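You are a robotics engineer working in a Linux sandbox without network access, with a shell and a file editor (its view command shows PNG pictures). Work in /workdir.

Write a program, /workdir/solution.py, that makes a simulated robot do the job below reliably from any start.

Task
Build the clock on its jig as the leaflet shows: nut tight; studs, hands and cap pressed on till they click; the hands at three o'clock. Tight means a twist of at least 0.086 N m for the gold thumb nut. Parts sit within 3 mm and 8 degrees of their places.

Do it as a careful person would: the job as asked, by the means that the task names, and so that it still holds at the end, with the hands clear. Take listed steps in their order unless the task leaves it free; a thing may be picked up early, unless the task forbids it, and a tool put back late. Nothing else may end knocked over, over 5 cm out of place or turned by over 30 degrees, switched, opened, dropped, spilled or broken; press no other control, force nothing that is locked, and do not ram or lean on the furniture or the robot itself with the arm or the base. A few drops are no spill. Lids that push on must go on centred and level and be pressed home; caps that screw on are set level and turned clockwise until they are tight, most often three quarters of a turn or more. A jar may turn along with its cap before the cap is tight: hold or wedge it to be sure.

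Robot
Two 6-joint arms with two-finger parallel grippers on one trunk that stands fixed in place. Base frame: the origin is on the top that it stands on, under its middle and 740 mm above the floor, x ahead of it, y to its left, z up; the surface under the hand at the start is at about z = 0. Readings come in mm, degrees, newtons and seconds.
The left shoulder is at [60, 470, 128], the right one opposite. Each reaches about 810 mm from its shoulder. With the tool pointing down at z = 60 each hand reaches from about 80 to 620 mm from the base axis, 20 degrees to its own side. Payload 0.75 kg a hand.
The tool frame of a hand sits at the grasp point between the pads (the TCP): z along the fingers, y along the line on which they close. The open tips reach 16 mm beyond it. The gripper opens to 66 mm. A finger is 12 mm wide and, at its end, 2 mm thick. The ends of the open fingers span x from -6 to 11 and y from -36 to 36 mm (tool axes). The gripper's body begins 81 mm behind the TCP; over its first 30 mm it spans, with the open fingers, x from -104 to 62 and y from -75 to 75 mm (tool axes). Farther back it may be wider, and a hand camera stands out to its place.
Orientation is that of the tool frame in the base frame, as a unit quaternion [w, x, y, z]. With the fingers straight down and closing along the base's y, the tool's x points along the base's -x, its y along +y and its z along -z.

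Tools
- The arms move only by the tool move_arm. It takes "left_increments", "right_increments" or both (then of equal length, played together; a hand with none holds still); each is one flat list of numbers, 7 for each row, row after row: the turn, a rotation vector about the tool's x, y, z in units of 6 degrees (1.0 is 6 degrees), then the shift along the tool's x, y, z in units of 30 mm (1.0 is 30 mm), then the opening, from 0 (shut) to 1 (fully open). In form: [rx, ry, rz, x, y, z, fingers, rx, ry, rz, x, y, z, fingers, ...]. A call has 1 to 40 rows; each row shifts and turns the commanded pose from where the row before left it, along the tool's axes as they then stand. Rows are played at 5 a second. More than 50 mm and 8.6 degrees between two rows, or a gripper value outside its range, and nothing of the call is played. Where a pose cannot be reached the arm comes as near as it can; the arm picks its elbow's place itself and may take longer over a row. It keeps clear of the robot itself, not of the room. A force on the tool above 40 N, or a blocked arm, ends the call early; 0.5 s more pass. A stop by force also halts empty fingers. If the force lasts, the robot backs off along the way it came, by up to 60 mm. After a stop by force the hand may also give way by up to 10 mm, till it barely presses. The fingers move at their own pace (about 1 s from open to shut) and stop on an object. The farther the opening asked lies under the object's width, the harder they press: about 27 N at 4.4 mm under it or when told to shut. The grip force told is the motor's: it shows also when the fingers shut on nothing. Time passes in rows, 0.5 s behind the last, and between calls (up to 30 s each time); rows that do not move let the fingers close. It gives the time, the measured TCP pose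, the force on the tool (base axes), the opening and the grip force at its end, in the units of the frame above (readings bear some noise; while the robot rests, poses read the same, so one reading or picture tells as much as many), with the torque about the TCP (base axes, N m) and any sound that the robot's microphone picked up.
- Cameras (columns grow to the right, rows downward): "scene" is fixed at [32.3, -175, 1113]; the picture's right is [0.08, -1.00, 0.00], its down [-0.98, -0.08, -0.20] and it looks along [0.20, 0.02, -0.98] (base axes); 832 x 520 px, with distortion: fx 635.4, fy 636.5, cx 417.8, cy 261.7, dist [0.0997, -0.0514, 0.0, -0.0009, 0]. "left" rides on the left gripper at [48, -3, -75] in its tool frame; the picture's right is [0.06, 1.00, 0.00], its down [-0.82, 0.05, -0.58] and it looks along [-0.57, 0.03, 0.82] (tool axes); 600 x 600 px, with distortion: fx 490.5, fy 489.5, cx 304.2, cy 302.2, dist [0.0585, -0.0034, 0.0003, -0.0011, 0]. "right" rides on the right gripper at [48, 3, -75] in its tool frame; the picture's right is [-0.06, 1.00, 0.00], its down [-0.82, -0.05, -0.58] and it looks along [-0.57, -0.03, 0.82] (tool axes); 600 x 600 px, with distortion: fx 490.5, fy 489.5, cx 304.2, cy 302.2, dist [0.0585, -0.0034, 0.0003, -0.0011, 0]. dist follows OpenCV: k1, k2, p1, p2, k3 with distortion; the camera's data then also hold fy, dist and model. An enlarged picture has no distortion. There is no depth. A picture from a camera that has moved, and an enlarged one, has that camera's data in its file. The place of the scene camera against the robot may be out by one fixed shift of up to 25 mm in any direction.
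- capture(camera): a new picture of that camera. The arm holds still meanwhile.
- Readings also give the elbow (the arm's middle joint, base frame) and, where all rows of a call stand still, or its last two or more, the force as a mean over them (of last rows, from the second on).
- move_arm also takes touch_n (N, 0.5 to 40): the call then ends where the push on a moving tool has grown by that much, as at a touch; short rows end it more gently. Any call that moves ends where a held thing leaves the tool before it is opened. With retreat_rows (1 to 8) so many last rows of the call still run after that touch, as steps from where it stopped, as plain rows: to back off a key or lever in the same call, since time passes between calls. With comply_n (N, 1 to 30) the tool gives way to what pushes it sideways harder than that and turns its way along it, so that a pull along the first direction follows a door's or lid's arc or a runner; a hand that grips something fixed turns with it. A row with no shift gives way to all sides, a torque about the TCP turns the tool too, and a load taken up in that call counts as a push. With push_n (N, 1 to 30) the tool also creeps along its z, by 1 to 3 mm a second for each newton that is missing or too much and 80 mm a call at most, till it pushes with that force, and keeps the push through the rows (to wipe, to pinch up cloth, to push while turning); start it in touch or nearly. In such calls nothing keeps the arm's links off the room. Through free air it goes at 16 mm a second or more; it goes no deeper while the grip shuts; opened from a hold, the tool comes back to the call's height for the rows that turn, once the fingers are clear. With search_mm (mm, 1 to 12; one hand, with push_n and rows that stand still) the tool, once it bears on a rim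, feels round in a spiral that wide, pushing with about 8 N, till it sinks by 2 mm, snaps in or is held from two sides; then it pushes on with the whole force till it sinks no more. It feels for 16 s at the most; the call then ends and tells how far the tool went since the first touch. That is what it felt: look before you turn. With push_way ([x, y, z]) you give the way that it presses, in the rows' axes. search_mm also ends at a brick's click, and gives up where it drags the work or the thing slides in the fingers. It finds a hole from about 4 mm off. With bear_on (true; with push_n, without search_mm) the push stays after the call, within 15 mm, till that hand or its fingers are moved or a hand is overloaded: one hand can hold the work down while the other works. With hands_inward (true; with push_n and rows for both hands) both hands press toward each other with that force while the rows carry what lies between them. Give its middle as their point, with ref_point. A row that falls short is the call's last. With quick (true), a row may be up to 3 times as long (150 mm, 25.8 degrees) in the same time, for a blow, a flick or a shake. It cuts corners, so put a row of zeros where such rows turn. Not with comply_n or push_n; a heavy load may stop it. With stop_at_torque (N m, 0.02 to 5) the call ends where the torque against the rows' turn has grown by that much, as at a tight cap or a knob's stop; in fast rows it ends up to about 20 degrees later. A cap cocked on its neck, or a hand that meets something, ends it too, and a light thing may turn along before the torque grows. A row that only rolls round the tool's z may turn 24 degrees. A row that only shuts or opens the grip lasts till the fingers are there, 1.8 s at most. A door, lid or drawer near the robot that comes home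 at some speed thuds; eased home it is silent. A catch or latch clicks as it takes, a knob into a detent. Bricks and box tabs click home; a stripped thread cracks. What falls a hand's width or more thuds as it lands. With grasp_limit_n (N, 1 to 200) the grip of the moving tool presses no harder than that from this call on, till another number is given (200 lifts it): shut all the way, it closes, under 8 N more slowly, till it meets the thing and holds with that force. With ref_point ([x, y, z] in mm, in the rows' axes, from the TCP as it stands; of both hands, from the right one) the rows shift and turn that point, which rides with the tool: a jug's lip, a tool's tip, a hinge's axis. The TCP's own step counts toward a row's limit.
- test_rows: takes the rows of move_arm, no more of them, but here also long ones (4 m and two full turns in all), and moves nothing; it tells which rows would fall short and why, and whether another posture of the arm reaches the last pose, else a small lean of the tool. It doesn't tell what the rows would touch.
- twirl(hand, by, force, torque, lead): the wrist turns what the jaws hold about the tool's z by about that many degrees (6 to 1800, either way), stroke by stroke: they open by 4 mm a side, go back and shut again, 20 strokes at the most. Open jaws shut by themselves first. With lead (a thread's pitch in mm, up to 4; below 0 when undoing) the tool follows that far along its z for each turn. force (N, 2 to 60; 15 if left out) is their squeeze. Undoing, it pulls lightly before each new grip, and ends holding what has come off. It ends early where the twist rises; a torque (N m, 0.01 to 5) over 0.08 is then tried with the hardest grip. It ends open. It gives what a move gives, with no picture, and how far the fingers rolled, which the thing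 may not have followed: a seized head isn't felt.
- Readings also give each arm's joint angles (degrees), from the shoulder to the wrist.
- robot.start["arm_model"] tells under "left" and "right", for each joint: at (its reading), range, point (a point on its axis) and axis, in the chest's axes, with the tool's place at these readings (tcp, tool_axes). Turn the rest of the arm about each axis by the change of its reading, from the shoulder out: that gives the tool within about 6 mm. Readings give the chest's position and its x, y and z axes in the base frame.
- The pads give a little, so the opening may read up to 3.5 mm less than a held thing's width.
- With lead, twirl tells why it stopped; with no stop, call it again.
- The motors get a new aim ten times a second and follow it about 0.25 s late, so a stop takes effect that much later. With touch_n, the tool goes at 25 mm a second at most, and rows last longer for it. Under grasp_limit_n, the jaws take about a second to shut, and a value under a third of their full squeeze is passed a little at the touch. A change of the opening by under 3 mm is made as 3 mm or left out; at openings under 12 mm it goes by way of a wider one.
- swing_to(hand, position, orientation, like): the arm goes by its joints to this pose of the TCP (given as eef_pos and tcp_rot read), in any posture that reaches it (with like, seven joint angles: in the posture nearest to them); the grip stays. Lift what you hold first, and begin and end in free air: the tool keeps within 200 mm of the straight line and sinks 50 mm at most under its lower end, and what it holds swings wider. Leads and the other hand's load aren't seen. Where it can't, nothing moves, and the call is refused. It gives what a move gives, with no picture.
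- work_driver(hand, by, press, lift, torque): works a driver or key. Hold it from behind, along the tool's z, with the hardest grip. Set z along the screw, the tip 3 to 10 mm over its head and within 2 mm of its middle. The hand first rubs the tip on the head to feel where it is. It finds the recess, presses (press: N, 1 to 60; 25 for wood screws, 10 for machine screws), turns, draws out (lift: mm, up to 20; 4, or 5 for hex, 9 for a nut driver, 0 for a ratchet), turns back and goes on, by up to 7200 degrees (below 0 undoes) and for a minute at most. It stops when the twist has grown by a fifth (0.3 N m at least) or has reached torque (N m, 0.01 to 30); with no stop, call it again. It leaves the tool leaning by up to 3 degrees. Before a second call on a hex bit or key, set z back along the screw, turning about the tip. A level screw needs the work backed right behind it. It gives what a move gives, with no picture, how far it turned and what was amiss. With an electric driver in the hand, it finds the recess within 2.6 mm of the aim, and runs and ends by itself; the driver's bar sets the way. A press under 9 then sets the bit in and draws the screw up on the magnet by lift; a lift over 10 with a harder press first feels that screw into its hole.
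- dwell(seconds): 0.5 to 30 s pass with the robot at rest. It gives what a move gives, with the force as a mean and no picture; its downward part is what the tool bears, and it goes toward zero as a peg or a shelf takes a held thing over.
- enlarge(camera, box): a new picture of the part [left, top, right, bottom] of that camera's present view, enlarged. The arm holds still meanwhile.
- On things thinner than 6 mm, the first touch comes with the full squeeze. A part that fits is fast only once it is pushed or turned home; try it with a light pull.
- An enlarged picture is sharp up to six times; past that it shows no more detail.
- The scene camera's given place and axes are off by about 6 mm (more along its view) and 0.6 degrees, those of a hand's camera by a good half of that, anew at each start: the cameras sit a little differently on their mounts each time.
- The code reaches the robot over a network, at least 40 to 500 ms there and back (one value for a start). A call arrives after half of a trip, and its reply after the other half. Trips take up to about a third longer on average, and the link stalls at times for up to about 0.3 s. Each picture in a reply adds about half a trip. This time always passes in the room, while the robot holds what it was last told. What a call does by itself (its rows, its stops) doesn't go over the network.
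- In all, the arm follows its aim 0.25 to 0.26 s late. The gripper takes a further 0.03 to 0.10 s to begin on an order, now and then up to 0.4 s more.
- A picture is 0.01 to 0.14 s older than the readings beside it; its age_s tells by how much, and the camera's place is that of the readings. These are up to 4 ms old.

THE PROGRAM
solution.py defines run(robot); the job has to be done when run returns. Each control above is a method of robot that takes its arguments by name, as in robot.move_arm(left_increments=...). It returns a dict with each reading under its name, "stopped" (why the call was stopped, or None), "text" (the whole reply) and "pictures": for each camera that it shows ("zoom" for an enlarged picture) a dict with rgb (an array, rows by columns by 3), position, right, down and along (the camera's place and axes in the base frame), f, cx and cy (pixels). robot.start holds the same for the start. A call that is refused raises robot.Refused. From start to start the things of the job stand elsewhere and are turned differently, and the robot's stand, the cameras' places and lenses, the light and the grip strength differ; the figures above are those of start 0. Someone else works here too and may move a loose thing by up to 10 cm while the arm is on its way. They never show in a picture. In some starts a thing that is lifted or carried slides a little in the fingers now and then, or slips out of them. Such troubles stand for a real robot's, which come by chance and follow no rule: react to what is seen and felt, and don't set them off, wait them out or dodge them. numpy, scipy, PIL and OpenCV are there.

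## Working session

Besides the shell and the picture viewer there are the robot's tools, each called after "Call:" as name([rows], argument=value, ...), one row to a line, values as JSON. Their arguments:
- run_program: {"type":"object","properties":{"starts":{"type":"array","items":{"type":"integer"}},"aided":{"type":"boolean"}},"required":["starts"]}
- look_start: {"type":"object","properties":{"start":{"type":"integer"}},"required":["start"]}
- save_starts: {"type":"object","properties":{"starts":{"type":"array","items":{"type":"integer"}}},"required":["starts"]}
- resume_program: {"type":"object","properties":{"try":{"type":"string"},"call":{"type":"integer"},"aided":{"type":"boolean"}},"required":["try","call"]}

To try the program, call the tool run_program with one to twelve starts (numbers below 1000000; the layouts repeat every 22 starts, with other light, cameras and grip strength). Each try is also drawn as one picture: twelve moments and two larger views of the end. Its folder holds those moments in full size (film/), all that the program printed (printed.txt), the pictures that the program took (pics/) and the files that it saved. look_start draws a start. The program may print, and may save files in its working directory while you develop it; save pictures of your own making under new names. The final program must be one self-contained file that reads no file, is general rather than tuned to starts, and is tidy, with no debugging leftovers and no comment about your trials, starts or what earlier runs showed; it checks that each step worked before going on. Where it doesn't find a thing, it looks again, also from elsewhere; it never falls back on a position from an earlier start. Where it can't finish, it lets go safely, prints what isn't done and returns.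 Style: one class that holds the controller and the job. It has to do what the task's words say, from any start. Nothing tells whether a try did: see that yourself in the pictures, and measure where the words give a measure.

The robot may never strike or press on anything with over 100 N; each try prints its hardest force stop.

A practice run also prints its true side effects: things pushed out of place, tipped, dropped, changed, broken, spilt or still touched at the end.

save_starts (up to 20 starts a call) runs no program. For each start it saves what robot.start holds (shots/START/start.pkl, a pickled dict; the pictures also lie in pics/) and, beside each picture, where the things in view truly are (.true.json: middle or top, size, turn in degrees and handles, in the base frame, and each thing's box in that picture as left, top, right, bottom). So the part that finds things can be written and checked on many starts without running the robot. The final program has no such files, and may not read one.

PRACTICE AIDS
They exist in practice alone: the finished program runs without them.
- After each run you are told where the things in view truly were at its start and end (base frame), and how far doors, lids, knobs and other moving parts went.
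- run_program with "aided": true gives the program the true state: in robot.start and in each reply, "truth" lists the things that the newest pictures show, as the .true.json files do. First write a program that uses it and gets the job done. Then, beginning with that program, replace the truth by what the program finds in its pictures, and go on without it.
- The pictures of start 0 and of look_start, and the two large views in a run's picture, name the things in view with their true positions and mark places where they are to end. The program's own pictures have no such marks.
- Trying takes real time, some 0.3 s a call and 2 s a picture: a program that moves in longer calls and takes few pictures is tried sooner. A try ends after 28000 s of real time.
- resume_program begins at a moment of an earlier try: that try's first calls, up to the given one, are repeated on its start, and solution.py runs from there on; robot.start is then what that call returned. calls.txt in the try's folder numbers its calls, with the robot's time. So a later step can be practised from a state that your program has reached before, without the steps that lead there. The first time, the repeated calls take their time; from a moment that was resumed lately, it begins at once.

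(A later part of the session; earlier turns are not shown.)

```bash
cd /workdir && wc -l src/* && cat src/a_geometry.py src/b_shapes.py
```

```text
  214 src/a_geometry.py
  260 src/b_shapes.py
  198 src/c_vision.py
  344 src/d_control.py
  649 src/e_job.py
   98 src/z_dev.py
 1763 total
"""Builds the puddle pour clock on its jig, in the order of its leaflet.

Things are found by fitting the outlines of their known shapes to the edges in a picture.  Every
picture of the hand's camera also corrects a model of the arm's own errors.  Units are mm, degrees
and newtons; a pose is a 4 x 4 matrix.
"""
import itertools
import re
from types import SimpleNamespace

import cv2
import numpy as np
from numpy.linalg import inv, norm
from scipy.spatial.transform import Rotation


# ---------------------------------------------------------------------------------------- poses

def turn(vector):
    return cv2.Rodrigues(np.radians(np.asarray(vector, float)))[0]


def rx(angle):
    return turn((angle, 0, 0))


def ry(angle):
    return turn((0, angle, 0))


def rz(angle):
    return turn((0, 0, angle))


def pose(rotation=np.eye(3), position=(0, 0, 0)):
    T = np.eye(4)
    T[:3, :3], T[:3, 3] = rotation, position
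    return T


def shift(x=0.0, y=0.0, z=0.0):
    return pose(position=(x, y, z))


def raised(T, height):
    return shift(z=height) @ T


def apply(T, points):
    return np.asarray(points, float) @ T[:3, :3].T + T[:3, 3]


def nudge(T, step):
    """T shifted by step[:3] and turned about its own origin by step[3:], both in the outer axes."""
    return pose(turn(step[3:6]) @ T[:3, :3], T[:3, 3] + step[:3])


def gap(A, B):
    """The step that nudges B to A."""
    return np.r_[A[:3, 3] - B[:3, 3], Rotation.from_matrix(A[:3, :3] @ B[:3, :3].T).as_rotvec(degrees=True)]


def wrap(angle):
    return (angle + 180) % 360 - 180


def heading(vector):
    return np.degrees(np.arctan2(vector[1], vector[0]))


def yaw_of(T):
    return heading(T[:2, 0])


def tilt_of(T):
    return np.degrees(np.arccos(np.clip(T[2, 2], -1, 1)))


def spread(*sigmas):
    """Covariance of a step with these standard deviations."""
    return np.diag(np.maximum(sigmas, 1e-3) ** 2)


# ------------------------------------------------------------------------------------- the arms

TIP = 16.0              # the finger tips lie this far beyond the TCP
OPEN = 66.0
UPPER_ARM = np.array([59.55, 0, 300])
FOREARM = 300.0
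STRETCH = 600.0         # the wrist is taken no farther than this from the shoulder
FLANGE = pose(ry(90), (199.7, 0, 0))
JOINT_RANGE = np.array([(-175, 175), (-104, 70), (18, 178), (-175, 175), (-105, 126), (-175, 175)], float)
WRIST_STIFFNESS = 0.115     # N m for each degree that the last joint is held back
GIVE = np.array([0.0115, 0.0115, 0.0115, 0.02, 0.02, 0])    # degrees that a joint gives for each N and mm of lever per degree
PLAY = np.array([0.1, 0.12, 0.3, 0.25, 0.4, 0.3])           # what a joint's reading may be off by after any move

# How unsure the errors of an arm are at first: the joints' zeros, their give under load, the hand's seat
# on the wrist, the foot's place on the bench, and the joints' play.
ARM_DOUBT = np.r_[0.7, 1.2, 1.2, 1.5, 2, 2, 0, 0.5, 0.5, 0.7, 0.8, 0.2, 5, 5, 5, 1, 1, 1.5, 3, 3, 4, 0.4, 0.4, 0, PLAY]

# Balls (x, y, z, radius) that cover the hand behind its fingers: the rail, the camera, the bracket, the body.
HAND = np.array([(0, 68, -80, 9), (0, -68, -80, 9), (0, 68, -92, 9), (0, -68, -92, 9), (0, 35, -87, 16), (0, -35, -87, 16),
                 (54, 12, -80, 16), (54, -12, -80, 16), (54, 0, -100, 22), (-98, 0, -110, 24), (-60, 0, -115, 22),
                 (0, 0, -125, 42), (0, 0, -195, 42)], float)
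FINGERS = np.array([(x * 0.52 * back, y * (35 + 0.45 * back), TIP - back, 0)
                    for x in (1, -1) for y in (1, 0, -1) for back in range(0, 97, 12)])


def shoulder(side):
    """side is 1 for the right arm and -1 for the left one."""
    return np.array([60.0, -470.0 * side, 128.0])


def links(q, side):
    """Poses of the six links and of the tool."""
    chain = [pose(rz(side * q[0]), shoulder(side))]
    for step in (pose(ry(q[1])), pose(ry(q[2] - 90), UPPER_ARM), pose(rx(side * q[3]), (FOREARM, 0, 0)),
                 pose(ry(q[4])), pose(rx(side * q[5])), FLANGE):
        chain.append(chain[-1] @ step)
    return chain


def jacobian(q, side):
    """The tool's step for one degree of each joint."""
    chain = links(q, side)
    axes = np.array([T[:3, k] * (1 if k == 1 else side) for T, k in zip(chain, (2, 1, 1, 0, 1, 0))])
    levers = [chain[-1][:3, 3] - T[:3, 3] for T in chain[:6]]
    return np.vstack([np.radians(np.cross(axes, levers)).T, axes.T])


def joints(T, side, bend=1):
    """Joint angles for the tool pose T; bend is the sign of the wrist's middle joint."""
    wrist = (T @ inv(FLANGE))[:3, 3] - shoulder(side)
    reach, upper = min(norm(wrist), STRETCH), norm(UPPER_ARM)
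    at_shoulder, at_elbow = np.degrees(np.arccos(np.clip(
        [(upper ** 2 + reach ** 2 - FOREARM ** 2) / (2 * upper * reach),
         (upper ** 2 + FOREARM ** 2 - reach ** 2) / (2 * upper * FOREARM)], -1, 1)))
    crank = heading(UPPER_ARM[[2, 0]])
    swing = heading(wrist)
    lift = 90 - np.degrees(np.arcsin(wrist[2] / norm(wrist))) - at_shoulder - crank
    elbow = 180 - at_elbow + crank
    R = (rz(swing) @ ry(lift + elbow - 90)).T @ T[:3, :3] @ FLANGE[:3, :3].T
    return np.array([side * swing, lift, elbow, side * heading((-bend * R[2, 0], bend * R[1, 0])),
                     bend * np.degrees(np.arccos(np.clip(R[0, 0], -1, 1))),
                     side * heading((bend * R[0, 2], bend * R[0, 1]))])


def tool_at(tips, yaw, lean=0.0, roll=0.0):
    """Tool pose with the finger tips at a point.  The camera faces along yaw; with lean 0 the fingers
    point down, with a lean below 0 they point ahead."""
    return pose(rz(yaw) @ ry(180 + lean) @ rz(roll), tips) @ shift(z=-TIP)


def backed(T, distance):
    """The tool drawn back so that its camera keeps in view what lay between the finger tips."""
    return T @ shift(x=max(0.3 * distance - 9, 0), z=-distance)


def camera_yaw(T):
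    return heading(T[:2, 1]) - 90


def tips_of(T):
    return apply(T, (0, 0, TIP))


def posture(T, side, near=np.zeros(6)):
    """The joint angles for T that roll the forearm least from where it is."""
    return min((joints(T, side, bend) for bend in (1, -1)), key=lambda q: abs(q[3] - near[3]))


def arm_error(q, side, errors):
    """The step from where the tool is read to where it truly is."""
    zero, give, hand, foot, play = errors.reshape(5, 6)
    base = pose(position=shoulder(side))
    bent = links(q + zero + play + give * jacobian(q, side)[2] / 8, side)[-1]
    return gap(nudge(base, foot) @ inv(base) @ bent @ nudge(np.eye(4), hand), links(q, side)[-1])


def trail(q, side, way):
    """How far the joints stay behind their commands, by weight and by friction against the way (-1 to 1) they go."""
    weight = (jacobian(q, side)[2] + np.cross(np.radians(jacobian(q, side)[3:].T), -115 * links(q, side)[-1][:3, 2])[:, 2])
    sag = np.array([0, 0.29, -0.3, 0, -0.12, 0]) + weight * (0, 0.175, 0, 0.2, 0.2, 0)
    return sag + way * (np.array([0.12, 0.13, 0.4, 0.18, 0.18, 0.12]) + abs(weight) * (0, 0.082, 0, 0.06, 0.06, 0))


def arm_balls(q, side):
    """Middles and radii of balls that cover the hand, the forearm and the top of the upper arm."""
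    chain = links(q, side)
    middles = np.vstack([apply(chain[6], HAND[:, :3]), apply(chain[2], [(x, 0, 0) for x in (60, 140, 220)]),
                         apply(chain[1], [(0, 35, 300), (0, -35, 300)])])
    return middles, np.r_[HAND[:, 3], 45, 35, 35, 12, 12]


def from_post(points, middle, radius, top):
    """Distances from an upright cylinder that stands on the bench."""
    out, up = norm(points[:, :2] - middle[:2], axis=1) - radius, points[:, 2] - top
    return np.where((out > 0) & (up > 0), np.hypot(out, up), np.maximum(out, up))


def from_itself(q, side):
    """How far the hand stays from the arm's foot and from its forearm."""
    chain, balls = links(q, side), np.vstack([HAND, FINGERS])
    at = apply(chain[6], balls[:, :3])
    foot = np.minimum(from_post(at, shoulder(side), 125, 85), from_post(at, shoulder(side), 75, 160)) - balls[:, 3]
    beside = apply(inv(chain[2]), at[:11])
    beside[:, 0] -= np.clip(beside[:, 0], 0, 260)
    return min(3 * foot.min(), (norm(beside, axis=1) - HAND[:11, 3] - 25).min())


def from_block(points, T, half_x, half_y, top):
    return (abs(apply(inv(T), points)) - (half_x, half_y, top)).max(1)


# ------------------------------------------------------------------------------------- outlines
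# An outline is an array of edge points.  A row holds the place, the edge's direction, and the mix of
# red, green, blue and warmth that grows from the edge's left to its right (zeros where either may be).
# A shape is a function that gives a thing's outline as seen from an eye in the thing's own frame.

ANY = np.zeros(4)
DARK = np.array([1, 1, 1, 0]) / 3
LIGHT = -DARK
BLACK = np.array([0.0, 0.3, 0.7, 0.0])
BLUE = np.array([0.9, 0.0, -0.4, 0.0])
GOLD = np.array([-0.55, 0.0, 0.7, 0.0])
WHITE = np.array([-1.1, 0.0, 0.6, 0.0])
RED = np.array([-0.5, 0.7, 0.0, 0.0])
WOOD = np.array([-0.5, 0.0, 0.8, 0.0])
COOL = np.array([0.0, 0.0, 0.0, 1.0])
WARM = -COOL
PALE = LIGHT + 0.3 * COOL

JIG_Z = 8.0
NEST_Z = 26.0           # floor of the jig's nest
NEST_WALL = 7.0
POST_Z = 44.0           # tops of the jig's posts
DIAL_Z = 46.0           # the dial's underside on the jig
POSTS = [rz(60 * k) @ (80.5, 0, 0) for k in range(6)]
PIN = np.array([85.0, 0, 0])
STAND_Z = 40.0          # the dial's underside on its stand
DIAL_R, DIAL_H, HOLE_RING = 88.0, 6.0, 67.0
CASE_H, SHAFT_TOP = 16.0, 61.0
MAT_Z = 11.0
TIGHT = 0.086           # N m

# The thin white rings of the dial's pattern: middle, half axes, turn, third harmonic in per cent.
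RINGS = [(-38.98, -0.45, 10.44, 15.51, 169.8, -1.0, 1.4), (-19.08, 37.35, 8.28, 10.56, 101.4, -0.8, -2.1),
         (-13.47, -37.18, 9.80, 11.72, 26.4, -0.4, -0.1), (-0.06, -1.99, 13.35, 17.95, 43.4, 0.2, -0.5),
         (21.94, 29.34, 12.20, 13.03, 48.2, 0.0, 0.1), (28.84, -32.03, 9.76, 12.88, 93.7, -1.1, 1.8)]


def kind(radius, side, height, on_blue, colour, grip, entry, free=2.2, clicks=True, bore=0.0, blade=(), peg=0.0):
    """A small round part.  Its frame lies in the middle of its underside (a stud's peg is below that), side is
    the height of its upright wall, and a blade is given by (length, half width) along x.  Its edges show as on_blue
    against the mat and as colour elsewhere.  The finger tips hold it at the height grip.  It meets its shaft or
    hole at the height entry above its home, and may be let go below free."""
    return SimpleNamespace(**locals())


KINDS = {
    "rubber washer": kind(13.0, 4.0, 4.0, BLACK, BLACK, -1.5, 45, 7, False, bore=4.3),
    "steel washer": kind(14.5, 1.6, 1.6, WARM + LIGHT / 2, ANY, -2.2, 35, 7, False, bore=4.3),
    "nut": kind(12.0, 9.6, 10.0, GOLD, GOLD, 2.5, 33.5, 6.2, False, bore=4.3),
    "gold stud": kind(8.9, 9.2, 12.0, GOLD, GOLD, 3.5, 5, peg=5.0),
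    "pearl stud": kind(6.5, 9.3, 12.0, WHITE, PALE, 3.5, 5, peg=5.0),
    "hour hand": kind(7.5, 8.1, 8.1, RED, RED, 2.3, 22, bore=2.5, blade=((9, 3.95), (30.9, 5.66), (44.4, 0.6))),
    "minute hand": kind(7.5, 8.1, 8.1, WHITE, PALE, 2.3, 13.5, bore=1.75, blade=((9, 3.65), (43.3, 4.1), (62.4, 0.6))),
    "cap": kind(6.0, 8.7, 10.0, WARM + DARK / 2, DARK, 2.8, 5),
}

LEAFLET = [("movement", 1), ("rubber washer", 1), ("dial", 1), ("steel washer", 1), ("nut", 1), ("gold stud", 4),
           ("pearl stud", 8), ("hour hand", 1), ("minute hand", 1), ("cap", 1)]

# The big things: the heights and turns at which they are sought, and how far they reach from their middles.
THINGS = {"dial": SimpleNamespace(heights=[STAND_Z], yaws=range(0, 360, 5), radius=105),
          "jig": SimpleNamespace(heights=[0], yaws=range(-30, 31, 2), radius=125),
          "mat": SimpleNamespace(heights=[0], yaws=range(-39, 40, 3), radius=170),
          "movement": SimpleNamespace(heights=[0, NEST_Z + NEST_WALL], yaws=range(0, 90, 6), radius=70)}
# Places for the left hand that are out of the scene camera's way; those for the right hand are mirrored.
ASIDES = [(420, 470, 280), (300, 380, 190), (70, 185, 150)]

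# The places of the kit's mat, from its middle.
PEGS = [(30, 72, 20), (30, 18, 20)]
POCKETS = [("rubber washer", PEGS[0], 0), ("steel washer", PEGS[1], 0), ("nut", (30, -34, MAT_Z), 0),
           ("hour hand", (85, 72, MAT_Z), -90), ("minute hand", (115, -72, MAT_Z), 90), ("cap", (60, -78, MAT_Z), 0)]
POCKETS += [("pearl stud", (x, y, MAT_Z), 0) for x in (-23, -69, -115) for y in (72, 24, -24, -72)]


def line(a, b, count, colour=ANY):
    a, b = np.asarray(a, float), np.asarray(b, float)
    along = (np.arange(count)[:, None] + 0.5) / count
    return np.c_[a + along * (b - a), np.tile(np.r_[(b - a) / norm(b - a), colour], (count, 1))]


def arc(centre, radius, count, colour=ANY, start=0.0, end=360.0):
    angle = np.radians(start + (end - start) * (np.arange(count) + 0.5) / count)
    cos, sin, zero = np.cos(angle), np.sin(angle), np.zeros(count)
    return np.c_[centre + radius * np.c_[cos, sin, zero], -sin, cos, zero, np.tile(colour, (count, 1))]


def moved(T, outline):
    return np.c_[apply(T, outline[:, :3]), outline[:, 3:6] @ T[:3, :3].T, outline[:, 6:]]


def placed(T, shape):
    return lambda eye: moved(T, shape(apply(inv(T), eye)))


def joined(shapes):
    return lambda eye: np.vstack([shape(eye) for shape in shapes])


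def drum(eye, radius, low, high, colour, count=12, centre=np.zeros(3), far=True, near=True):
    """Outline of an upright cylinder: its sides, the far rim of its top and the near rim of its foot."""
    towards, out = heading(eye - centre), max(norm((eye - centre)[:2]), 1.001 * radius)
    half = np.degrees(np.arccos(radius / out))
    foot, top = centre + (0, 0, low), centre + (0, 0, high)
    left, right = (rz(towards + angle) @ (radius, 0, 0) for angle in (half, -half))
    on_side = round(count / 3 * min(2.5 * np.sqrt(out ** 2 - radius ** 2) / norm(eye - top), 1))
    on_foot = round(count * half / 90)
    parts = [line(foot + left, top + left, on_side, colour), line(top + right, foot + right, on_side, colour)]
    if far:
        parts.append(arc(top, radius, 2 * count - on_foot, colour, towards + half, towards + 360 - half))
    if near:
        parts.append(arc(foot, radius, on_foot, colour, towards - half, towards + half))
    return np.vstack(parts)


def slab(eye, half_x, half_y, low, high, colour, count, rounding=0.0, sunk=False):
    """Outline of a flat box with rounded edges; of its top alone if its foot is sunk in something."""
    sides = []
    for k in range(4):
        R = rz(90 * k)
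        out, along = (half_y, half_x) if k % 2 else (half_x, half_y)
        x, _, z = R.T @ eye
        axis = np.array([out - rounding, 0, low + rounding if x > out and not sunk else high - rounding])
        sight = heading((x - axis[0], z - axis[2]))
        edge = axis + ry(-0.3 * sight if x > out and sunk else 90 - sight) @ (rounding, 0, 0)
        sides.append(line(R @ (edge + (0, 4 - along, 0)), R @ (edge + (0, along - 4, 0)), count, colour))
    return np.vstack(sides)


def not_behind(outline, eye, centre, radius):
    """The points of an outline that a level disc doesn't hide."""
    points = outline[:, :3]
    part = (centre[2] - points[:, 2]) / (eye[2] - points[:, 2])
    crossing = points + part[:, None] * (eye - points)
    return outline[(part < 0) | (norm((crossing - centre)[:, :2], axis=1) > radius)]


def covered(shape, discs):
    """A shape without what level discs, each given by its centre and radius, hide of it."""
    def rest(eye):
        outline = shape(eye)
        for centre, radius in discs:
            outline = not_behind(outline, eye, centre, radius)
        return outline

    return rest


def finger_outline(width):
    parts = []
    for side in (1, -1):
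        mirror = np.array([1, side, 1])
        outer, near, far = (np.array([x, width / 2 + y, TIP]) for x, y in ((5, 1.86), (5, -0.1), (-5, -0.1)))
        back, flank = np.array([0.198, 0.444, -1]), np.array([-0.363, 0.102, -1])
        for a, b, count in ((outer + 28 * back, outer + back, 24), (near - (1, 0, 0), far + (1, 0, 0), 10),
                            (far + flank, far + 40 * flank, 24)):
            parts.append(line(a * mirror, b * mirror, count, side * DARK))
    return np.vstack(parts)


def finger_corners(width, side, backs=(0, 62)):
    return np.array([(x + slope * back, side * (width / 2 + y + rise * back), TIP - back) for back in backs
                     for x, slope in ((5.5, 0.198), (-5.5, -0.363)) for y, rise in ((-0.1, 0.102), (1.9, 0.444))])


def lowest(T, width):
    """Height of the lowest point of the fingers."""
    return min(apply(T, finger_corners(width, side))[:, 2].min() for side in (1, -1))


def jig_shape(eye):
    parts = [slab(eye, 95.3, 95.3, 0, 7, WOOD, 28), drum(eye, 2.2, POST_Z + 4, POST_Z + 9.2, RED, 9, PIN, near=False)]
    parts += [arc(rz(90 * k) @ (82.5, 82.5, 8), 3.9, 12, -WOOD) for k in range(4)]
    parts += [arc(post + (0, 0, POST_Z + 0.3), 6.9, 12) for post in POSTS[1:]]
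    return np.vstack(parts)


def shaft_shape(eye):
    """The movement's stepped shaft."""
    steps = ((4.25, CASE_H, 38.5, WARM), (2.7, 38.5, 47.3, COOL), (1.5, 47.3, 55.3, WARM), (0.7, 55.3, SHAFT_TOP, COOL))
    return np.vstack([arc((0, 0, low), radius, 8, colour, heading(eye) - 75, heading(eye) + 75) for radius, low, _, colour in steps]
                     + [drum(eye, radius, low, high, colour, 18, far=False, near=False) for radius, low, high, colour in steps[::2]])


def movement_shape(eye, colour=COOL + DARK, sunk=False):
    """The hanger points along x."""
    hanger = np.vstack([line((33, -10.1, 1), (47, -10.1, 1), 4, COOL), line((54.1, -3, 1), (54.1, 3, 1), 3, COOL),
                        line((47, 10.1, 1), (33, 10.1, 1), 4, COOL), arc((45, 0, 1), 3.8, 10, WARM)])
    over_case = hanger[:, :3] + (eye - hanger[:, :3]) * CASE_H / eye[2]
    return np.vstack([slab(eye, 28, 28, 0, CASE_H, colour, 16, 3, sunk), shaft_shape(eye), hanger[abs(over_case[:, :2]).max(1) > 29]])


def held_movement_shape(eye):
    return movement_shape(eye, COOL + DARK / 4)


def nested_movement_shape(eye):
    return movement_shape(eye, COOL + DARK / 4, sunk=True)


MOVEMENT_HULLS = [np.array(list(itertools.product((-29, 29), (-29, 29), (0, CASE_H)))),
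                  np.array(list(itertools.product((28, 55), (-12, 12), (0, 2))))]


def hole_place(hour):
    return rz(-30 * hour) @ (HOLE_RING, 0, DIAL_H)


def ring_outline(ring, scale, colour, count=24):
    x, y, a, b, angle, cos3, sin3 = ring

    def at(t):
        size = scale * (1 + (cos3 * np.cos(3 * t) + sin3 * np.sin(3 * t)) / 100)
        return np.c_[a * size * np.cos(t), b * size * np.sin(t), 0 * t] @ rz(angle).T + (x, y, DIAL_H)

    around = np.arange(count) * 2 * np.pi / count
    ahead = at(around + 1e-4) - at(around)
    return np.c_[at(around), ahead / norm(ahead, axis=1)[:, None], np.tile(colour, (count, 1))]


DIAL_FACE = np.vstack(
    [arc(np.array([0, 0, DIAL_H]), DIAL_R, 160, DARK, 3, 357), line((81, 3.3, DIAL_H), (88, 3.3, DIAL_H), 3, DARK),
     line((88, -3.3, DIAL_H), (81, -3.3, DIAL_H), 3, DARK)]
    + [arc(hole_place(hour), 3.18 if hour % 3 else 4.4, 12, LIGHT) for hour in range(12)]
    + [ring_outline(ring, scale, colour) for ring in RINGS for scale, colour in ((1.06, LIGHT), (0.94, DARK))])


def dial_shape(eye):
    """The notch, at twelve o'clock, points along x."""
    return DIAL_FACE


def part_shape(name, on_mat, count=18):
    part = KINDS[name]
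    colour = part.on_blue if on_mat else part.colour

    def shape(eye):
        outline = drum(eye, part.radius, 0, part.side, colour, count)
        if name == "gold stud":     # its wall mirrors what is around it, but its dome stays bright
            return np.vstack([outline, arc((0, 0, part.side), part.radius, count, GOLD, heading(eye) - 75, heading(eye) + 75)])
        if not part.blade:
            return outline
        corners = [(x, -y, 1) for x, y in part.blade] + [(x, y, 1) for x, y in part.blade[::-1]]
        blade = np.vstack([line(corners[k], corners[k + 1], count // 2, colour) for k in (0, 1, 3, 4)])
        return np.vstack([outline[(outline[:, 0] < 6) | (outline[:, 2] > 0)], arc((0, 0, part.height), part.bore, 10, -colour),
                          not_behind(blade, eye, (0, 0, part.height), part.radius + 1)])

    return shape


def part_hulls(name):
    """Sets of points whose hulls cover a part."""
    part = KINDS[name]
    hub = np.vstack([arc(np.array([0, 0, z]), part.radius + 0.5, 12)[:, :3] for z in (0, part.height)])
    return [hub] + [np.array([(x, side * y, 1) for x, y in ((0, 3), *part.blade) for side in (1, -1)])] * bool(part.blade)


def mat_shape(eye):
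    return slab(eye, 145, 100, 0, MAT_Z, BLUE, 30)
```

```bash
cd /workdir && cat src/c_vision.py
```

```text
# ------------------------------------------------------------------------------------- pictures

def new_view(picture):
    left, _, right = np.linalg.svd(np.array([picture["right"], picture["down"], picture["along"]], float).T)
    image = cv2.GaussianBlur(picture["rgb"].astype(np.float32), (0, 0), 0.9)
    image *= 170 / max(np.percentile(image, 95), 85)
    warmth = 60 * np.log((image[..., 0] + 15) / (image[..., 2] + 15))       # hardly changed by shadows
    return SimpleNamespace(
        image=np.dstack([image, warmth]), camera=pose(left @ right, picture["position"]),
        focal=np.array([picture["f"], picture.get("fy", picture["f"])]), centre=np.array([picture["cx"], picture["cy"]]),
        lens=np.array(picture.get("dist", np.zeros(5)), float), hidden=np.zeros(image.shape[:2], np.uint8))


def pixels(view, points):
    """Where points, given in the camera's frame, show."""
    depth = np.maximum(points[..., 2], 1)
    x, y = points[..., 0] / depth, points[..., 1] / depth
    k1, k2, p1, p2 = view.lens[:4]
    r2 = np.minimum(x * x + y * y, 1)
    k = 1 + k1 * r2 + k2 * r2 * r2
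    return np.stack([x * k + 2 * p1 * x * y + p2 * (r2 + 2 * x * x),
                     y * k + p1 * (r2 + 2 * y * y) + 2 * p2 * x * y], -1) * view.focal + view.centre


def sample(image, at):
    at = at.astype(np.float32)
    return cv2.remap(image, at[..., 0], at[..., 1], cv2.INTER_LINEAR, borderMode=cv2.BORDER_REPLICATE)


def in_sight(view, at):
    inside = (at > 3).all(1) & (at < np.array(view.hidden.shape[::-1]) - 4).all(1)
    return inside & (sample(view.hidden, at[None])[0] == 0)


def hide(view, points, margin=5):
    """Leaves the hull of some points, given in the camera's frame, out of all later fits."""
    hull = cv2.convexHull(np.round(np.clip(pixels(view, points), -5000, 5000)).astype(np.int32))
    cv2.fillPoly(view.hidden, [hull], 255)
    cv2.polylines(view.hidden, [hull], True, 255, 2 * margin)


def from_above(view, low, high, grain):
    """The view as a camera in the same place would have it that looks straight down on the bench
    between the corners low and high, with grain mm to a pixel."""
    eye = view.camera[:3, 3]
    x, y = np.meshgrid(np.arange(high[0], low[0], -grain), np.arange(high[1], low[1], -grain), indexing="ij")
    at = pixels(view, apply(inv(view.camera), np.stack([x, y, 0 * x], -1)))
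    outside = ((at < 1) | (at > np.array(view.hidden.shape[::-1]) - 2)).any(2)
    return SimpleNamespace(
        image=sample(view.image, at), camera=pose(rz(-90) @ rx(180), eye), focal=np.full(2, eye[2] / grain),
        centre=np.array([high[1] - eye[1], high[0] - eye[0]]) / grain, lens=np.zeros(5),
        hidden=np.maximum(sample(view.hidden, at), 255 * outside.astype(np.uint8)))


def drawn(view, T, outline):
    """Pixels and normals of an outline whose frame is at T in the camera's frame."""
    at = pixels(view, apply(T, outline[:, :3]))
    along = pixels(view, apply(T, outline[:, :3] + 0.05 * outline[:, 3:6])) - at
    return at, along[:, ::-1] * (-1, 1) / (norm(along, axis=1)[:, None] + 1e-12)


def pixel_rates(view, locate, x, outline):
    """How the outline's pixels change with each element of x: points by 2 by elements."""
    at = [pixels(view, apply(locate(x + step), outline[:, :3])) for step in np.vstack([0 * x, 1e-3 * np.eye(len(x))])]
    return np.stack(at[1:] - at[0], -1) / 1e-3


def slopes(view, stride):
    """The colour gradients of a view at a coarser grain, evened out in strength."""
    image = cv2.GaussianBlur(view.image, (0, 0), 0.6 * stride)[::stride, ::stride]
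    slope = np.concatenate([cv2.Sobel(image, -1, 1, 0), cv2.Sobel(image, -1, 0, 1)], 2) / 8
    slope /= np.sqrt((slope ** 2).sum(2, keepdims=True) / 3 + 16)
    return (slope * (view.hidden[::stride, ::stride, None] == 0)).astype(np.float32)


def match_map(slope, at, normals, colours, reach):
    """How well an outline matches at every shift of up to reach pixels."""
    at = np.round(at).astype(int)
    use = (at >= -reach).all(1) & (at < np.array(slope.shape[1::-1]) + reach).all(1)
    if not use.any():
        return np.zeros((2 * reach + 1, 2 * reach + 1), np.float32)
    at, weights = at[use], (normals[use, :, None] * colours[use, None]).reshape(-1, 8)
    low, high = at.min(0), at.max(0) + 1
    stamp = np.zeros((high[1] - low[1], high[0] - low[0], 8), np.float32)
    np.add.at(stamp, (at[:, 1] - low[1], at[:, 0] - low[0]), weights)
    area = np.zeros((stamp.shape[0] + 2 * reach, stamp.shape[1] + 2 * reach, 8), np.float32)
    first = np.maximum(low - reach, 0)
    piece = slope[first[1]:high[1] + reach, first[0]:high[0] + reach]
    x, y = first - low + reach
    area[y:y + piece.shape[0], x:x + piece.shape[1]] = piece
    return sum(cv2.matchTemplate(area[..., k:k + 4].copy(), stamp[..., k:k + 4].copy(), cv2.TM_CCORR) for k in (0, 4))


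def rough_steps(view, shape, locate, prior, most=3):
    """The likeliest steps within the prior, by a search over shifts and the main other changes of the outline."""
    zero = np.zeros(len(prior))
    outline = shape(inv(locate(zero))[:3, 3])
    seen = in_sight(view, drawn(view, locate(zero), outline)[0])
    if seen.sum() < 8 or not outline[:, 6:].any():
        return [], 8
    root = np.linalg.cholesky(prior)
    rates = pixel_rates(view, locate, zero, outline[seen]) @ root
    common = rates.mean(0)
    reach = 3 * np.linalg.svd(common)[1][0]
    if reach < 5:
        return [], 5
    to_step = np.linalg.pinv(common, 1e-3)
    rest = (rates @ (np.eye(len(prior)) - to_step @ common)).reshape(-1, len(prior)) / np.sqrt(seen.sum())
    _, sizes, modes = np.linalg.svd(rest, full_matrices=False)
    stride = 3 if reach > 40 else 2
    slope, reach = slopes(view, stride), int(min(reach, 150) / stride) + 1
    counts = [min(int(size / stride * 1.5 + 0.3), limit) for size, limit in zip(sizes, (4, 2, 1))]
    found = []
    for amounts in itertools.product(*(np.arange(-n, n + 1) * 2.5 / (n + 0.5) for n in counts)):
        step = np.array(amounts) @ modes[:3]
        scores = match_map(slope, *(a / b for a, b in zip(drawn(view, locate(root @ step), outline), (stride, 1))),
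                           outline[:, 6:], reach)
        _, score, _, where = cv2.minMaxLoc(scores)
        found.append((score, root @ (step + to_step @ (np.array(where) - reach) * stride)))
    found.sort(key=lambda entry: -entry[0])
    return [step for _, step in found[:most]], 2 * stride + 1


def edge_offsets(view, at, normals, colours, reach):
    """How far along its normal the nearest fitting edge lies from each point, and whether there is one."""
    pitch = max(0.5, reach / 12)
    way = np.arange(-reach - 2 * pitch, reach + 2.1 * pitch, pitch)
    across = at[:, None] + normals[:, None] * way[:, None]
    profile = sum(sample(view.image, across + side * normals[:, None, ::-1] * (1, -1)) for side in (-1.5, 0, 1.5)) / 3
    slope = (profile[:, 2:] - profile[:, :-2]) / (2 * pitch)
    strength = np.where(colours.any(1)[:, None], (slope * colours[:, None]).sum(2), np.sqrt((slope[..., :3] ** 2).mean(2)))
    before, here, after, way = strength[:, :-2], strength[:, 1:-1], strength[:, 2:], way[2:-2]
    peaks = (here >= before) & (here > after) & (here > 1.8)
    best = np.argmax(peaks * np.sqrt(np.abs(here)) * np.exp(-0.5 * (way / reach) ** 2), 1)
    pick = np.arange(len(at)), best
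    fine = 0.5 * (before - after)[pick] / np.minimum((before - 2 * here + after)[pick], -1e-6)
    return way[best] + pitch * np.clip(fine, -1, 1), peaks[pick]


def refine(view, shape, locate, prior, step, reach):
    """Draws the outline onto the nearest edges.  The share of its points that end on one is the fit's match."""
    stiffness = inv(prior)
    for reach in (reach, reach, 0.7 * reach, 3, 2.5, 2.5):
        outline = shape(inv(locate(step))[:3, 3])
        at, normals = drawn(view, locate(step), outline)
        seen = in_sight(view, at)
        offsets, found = edge_offsets(view, at, normals, outline[:, 6:], reach)
        rates = np.einsum("pi,pik->pk", normals, pixel_rates(view, locate, step, outline))
        change = np.zeros(len(step))
        for width in (reach, reach / 2, reach / 2.5):
            weights = (found & seen) / (1 + ((offsets - rates @ change) / width) ** 2) ** 2
            information = rates.T @ (rates * weights[:, None]) + stiffness
            change = np.linalg.solve(information, rates.T @ (weights * offsets) - stiffness @ step)
        step = step + change
    on_edge = found & seen & (abs(offsets - rates @ change) < 1.2)
    return SimpleNamespace(step=step, covariance=inv(information), match=on_edge.sum() / max(seen.sum(), 16),
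                           surprise=np.sqrt(step @ stiffness @ step), at=at[seen], on_edge=on_edge[seen])


def align(view, shape, locate, prior):
    """Fits a shape to a view.  locate(step) is its pose in the camera's frame, prior the step's covariance."""
    steps, reach = rough_steps(view, shape, locate, prior)
    return max((refine(view, shape, locate, prior, step, reach) for step in [np.zeros(len(prior))] + steps),
               key=lambda fit: fit.on_edge.sum() - fit.surprise ** 2 / 2)


def fit_pose(view, shape, guess, prior):
    """Fits a shape near a guessed pose, in the frame in which the view's camera is given."""
    to_camera = inv(view.camera)
    fit = align(view, shape, lambda step: to_camera @ nudge(guess, step), prior)
    fit.pose = nudge(guess, fit.step)
    return fit


def scan(view, shape, height, low, high, yaws, grain, doubt=0, most=4, lying=np.eye(4)):
    """Fits of the likeliest places of a shape anywhere between the corners low and high, the best first."""
    above = from_above(view, np.subtract(low, 60 * grain), np.add(high, 60 * grain), grain)
    slope, to_camera = slopes(above, 1), inv(above.camera)
    middle, half = np.r_[np.add(low, high) / 2, height], np.subtract(high, low) / 2
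    pitch = grain * (1 - height / above.camera[2, 3])
    reach = int(max(half) / pitch)
    way = (reach - np.arange(2 * reach + 1)) * pitch
    maps = []
    for yaw in yaws:
        T = to_camera @ pose(rz(yaw), middle) @ lying
        outline = shape(inv(T)[:3, 3])
        maps.append(match_map(slope, *drawn(above, T, outline), outline[:, 6:], reach))
    scores, turns = np.max(maps, 0) * np.outer(abs(way) <= half[0], abs(way) <= half[1]), np.argmax(maps, 0)
    fits = []
    for _ in range(most):
        _, score, _, (column, row) = cv2.minMaxLoc(scores)
        cv2.circle(scores, (column, row), 10, 0, -1)
        guess = pose(rz(yaws[turns[row, column]]), middle + (way[row], way[column], 0)) @ lying
        fits.append(fit_pose(view, shape, guess, spread(grain, grain, doubt, 0, 0, 4 * (len(yaws) > 1))))
        fits[-1].score = score / len(outline)
    return sorted(fits, key=lambda fit: -fit.match * fit.score)
```

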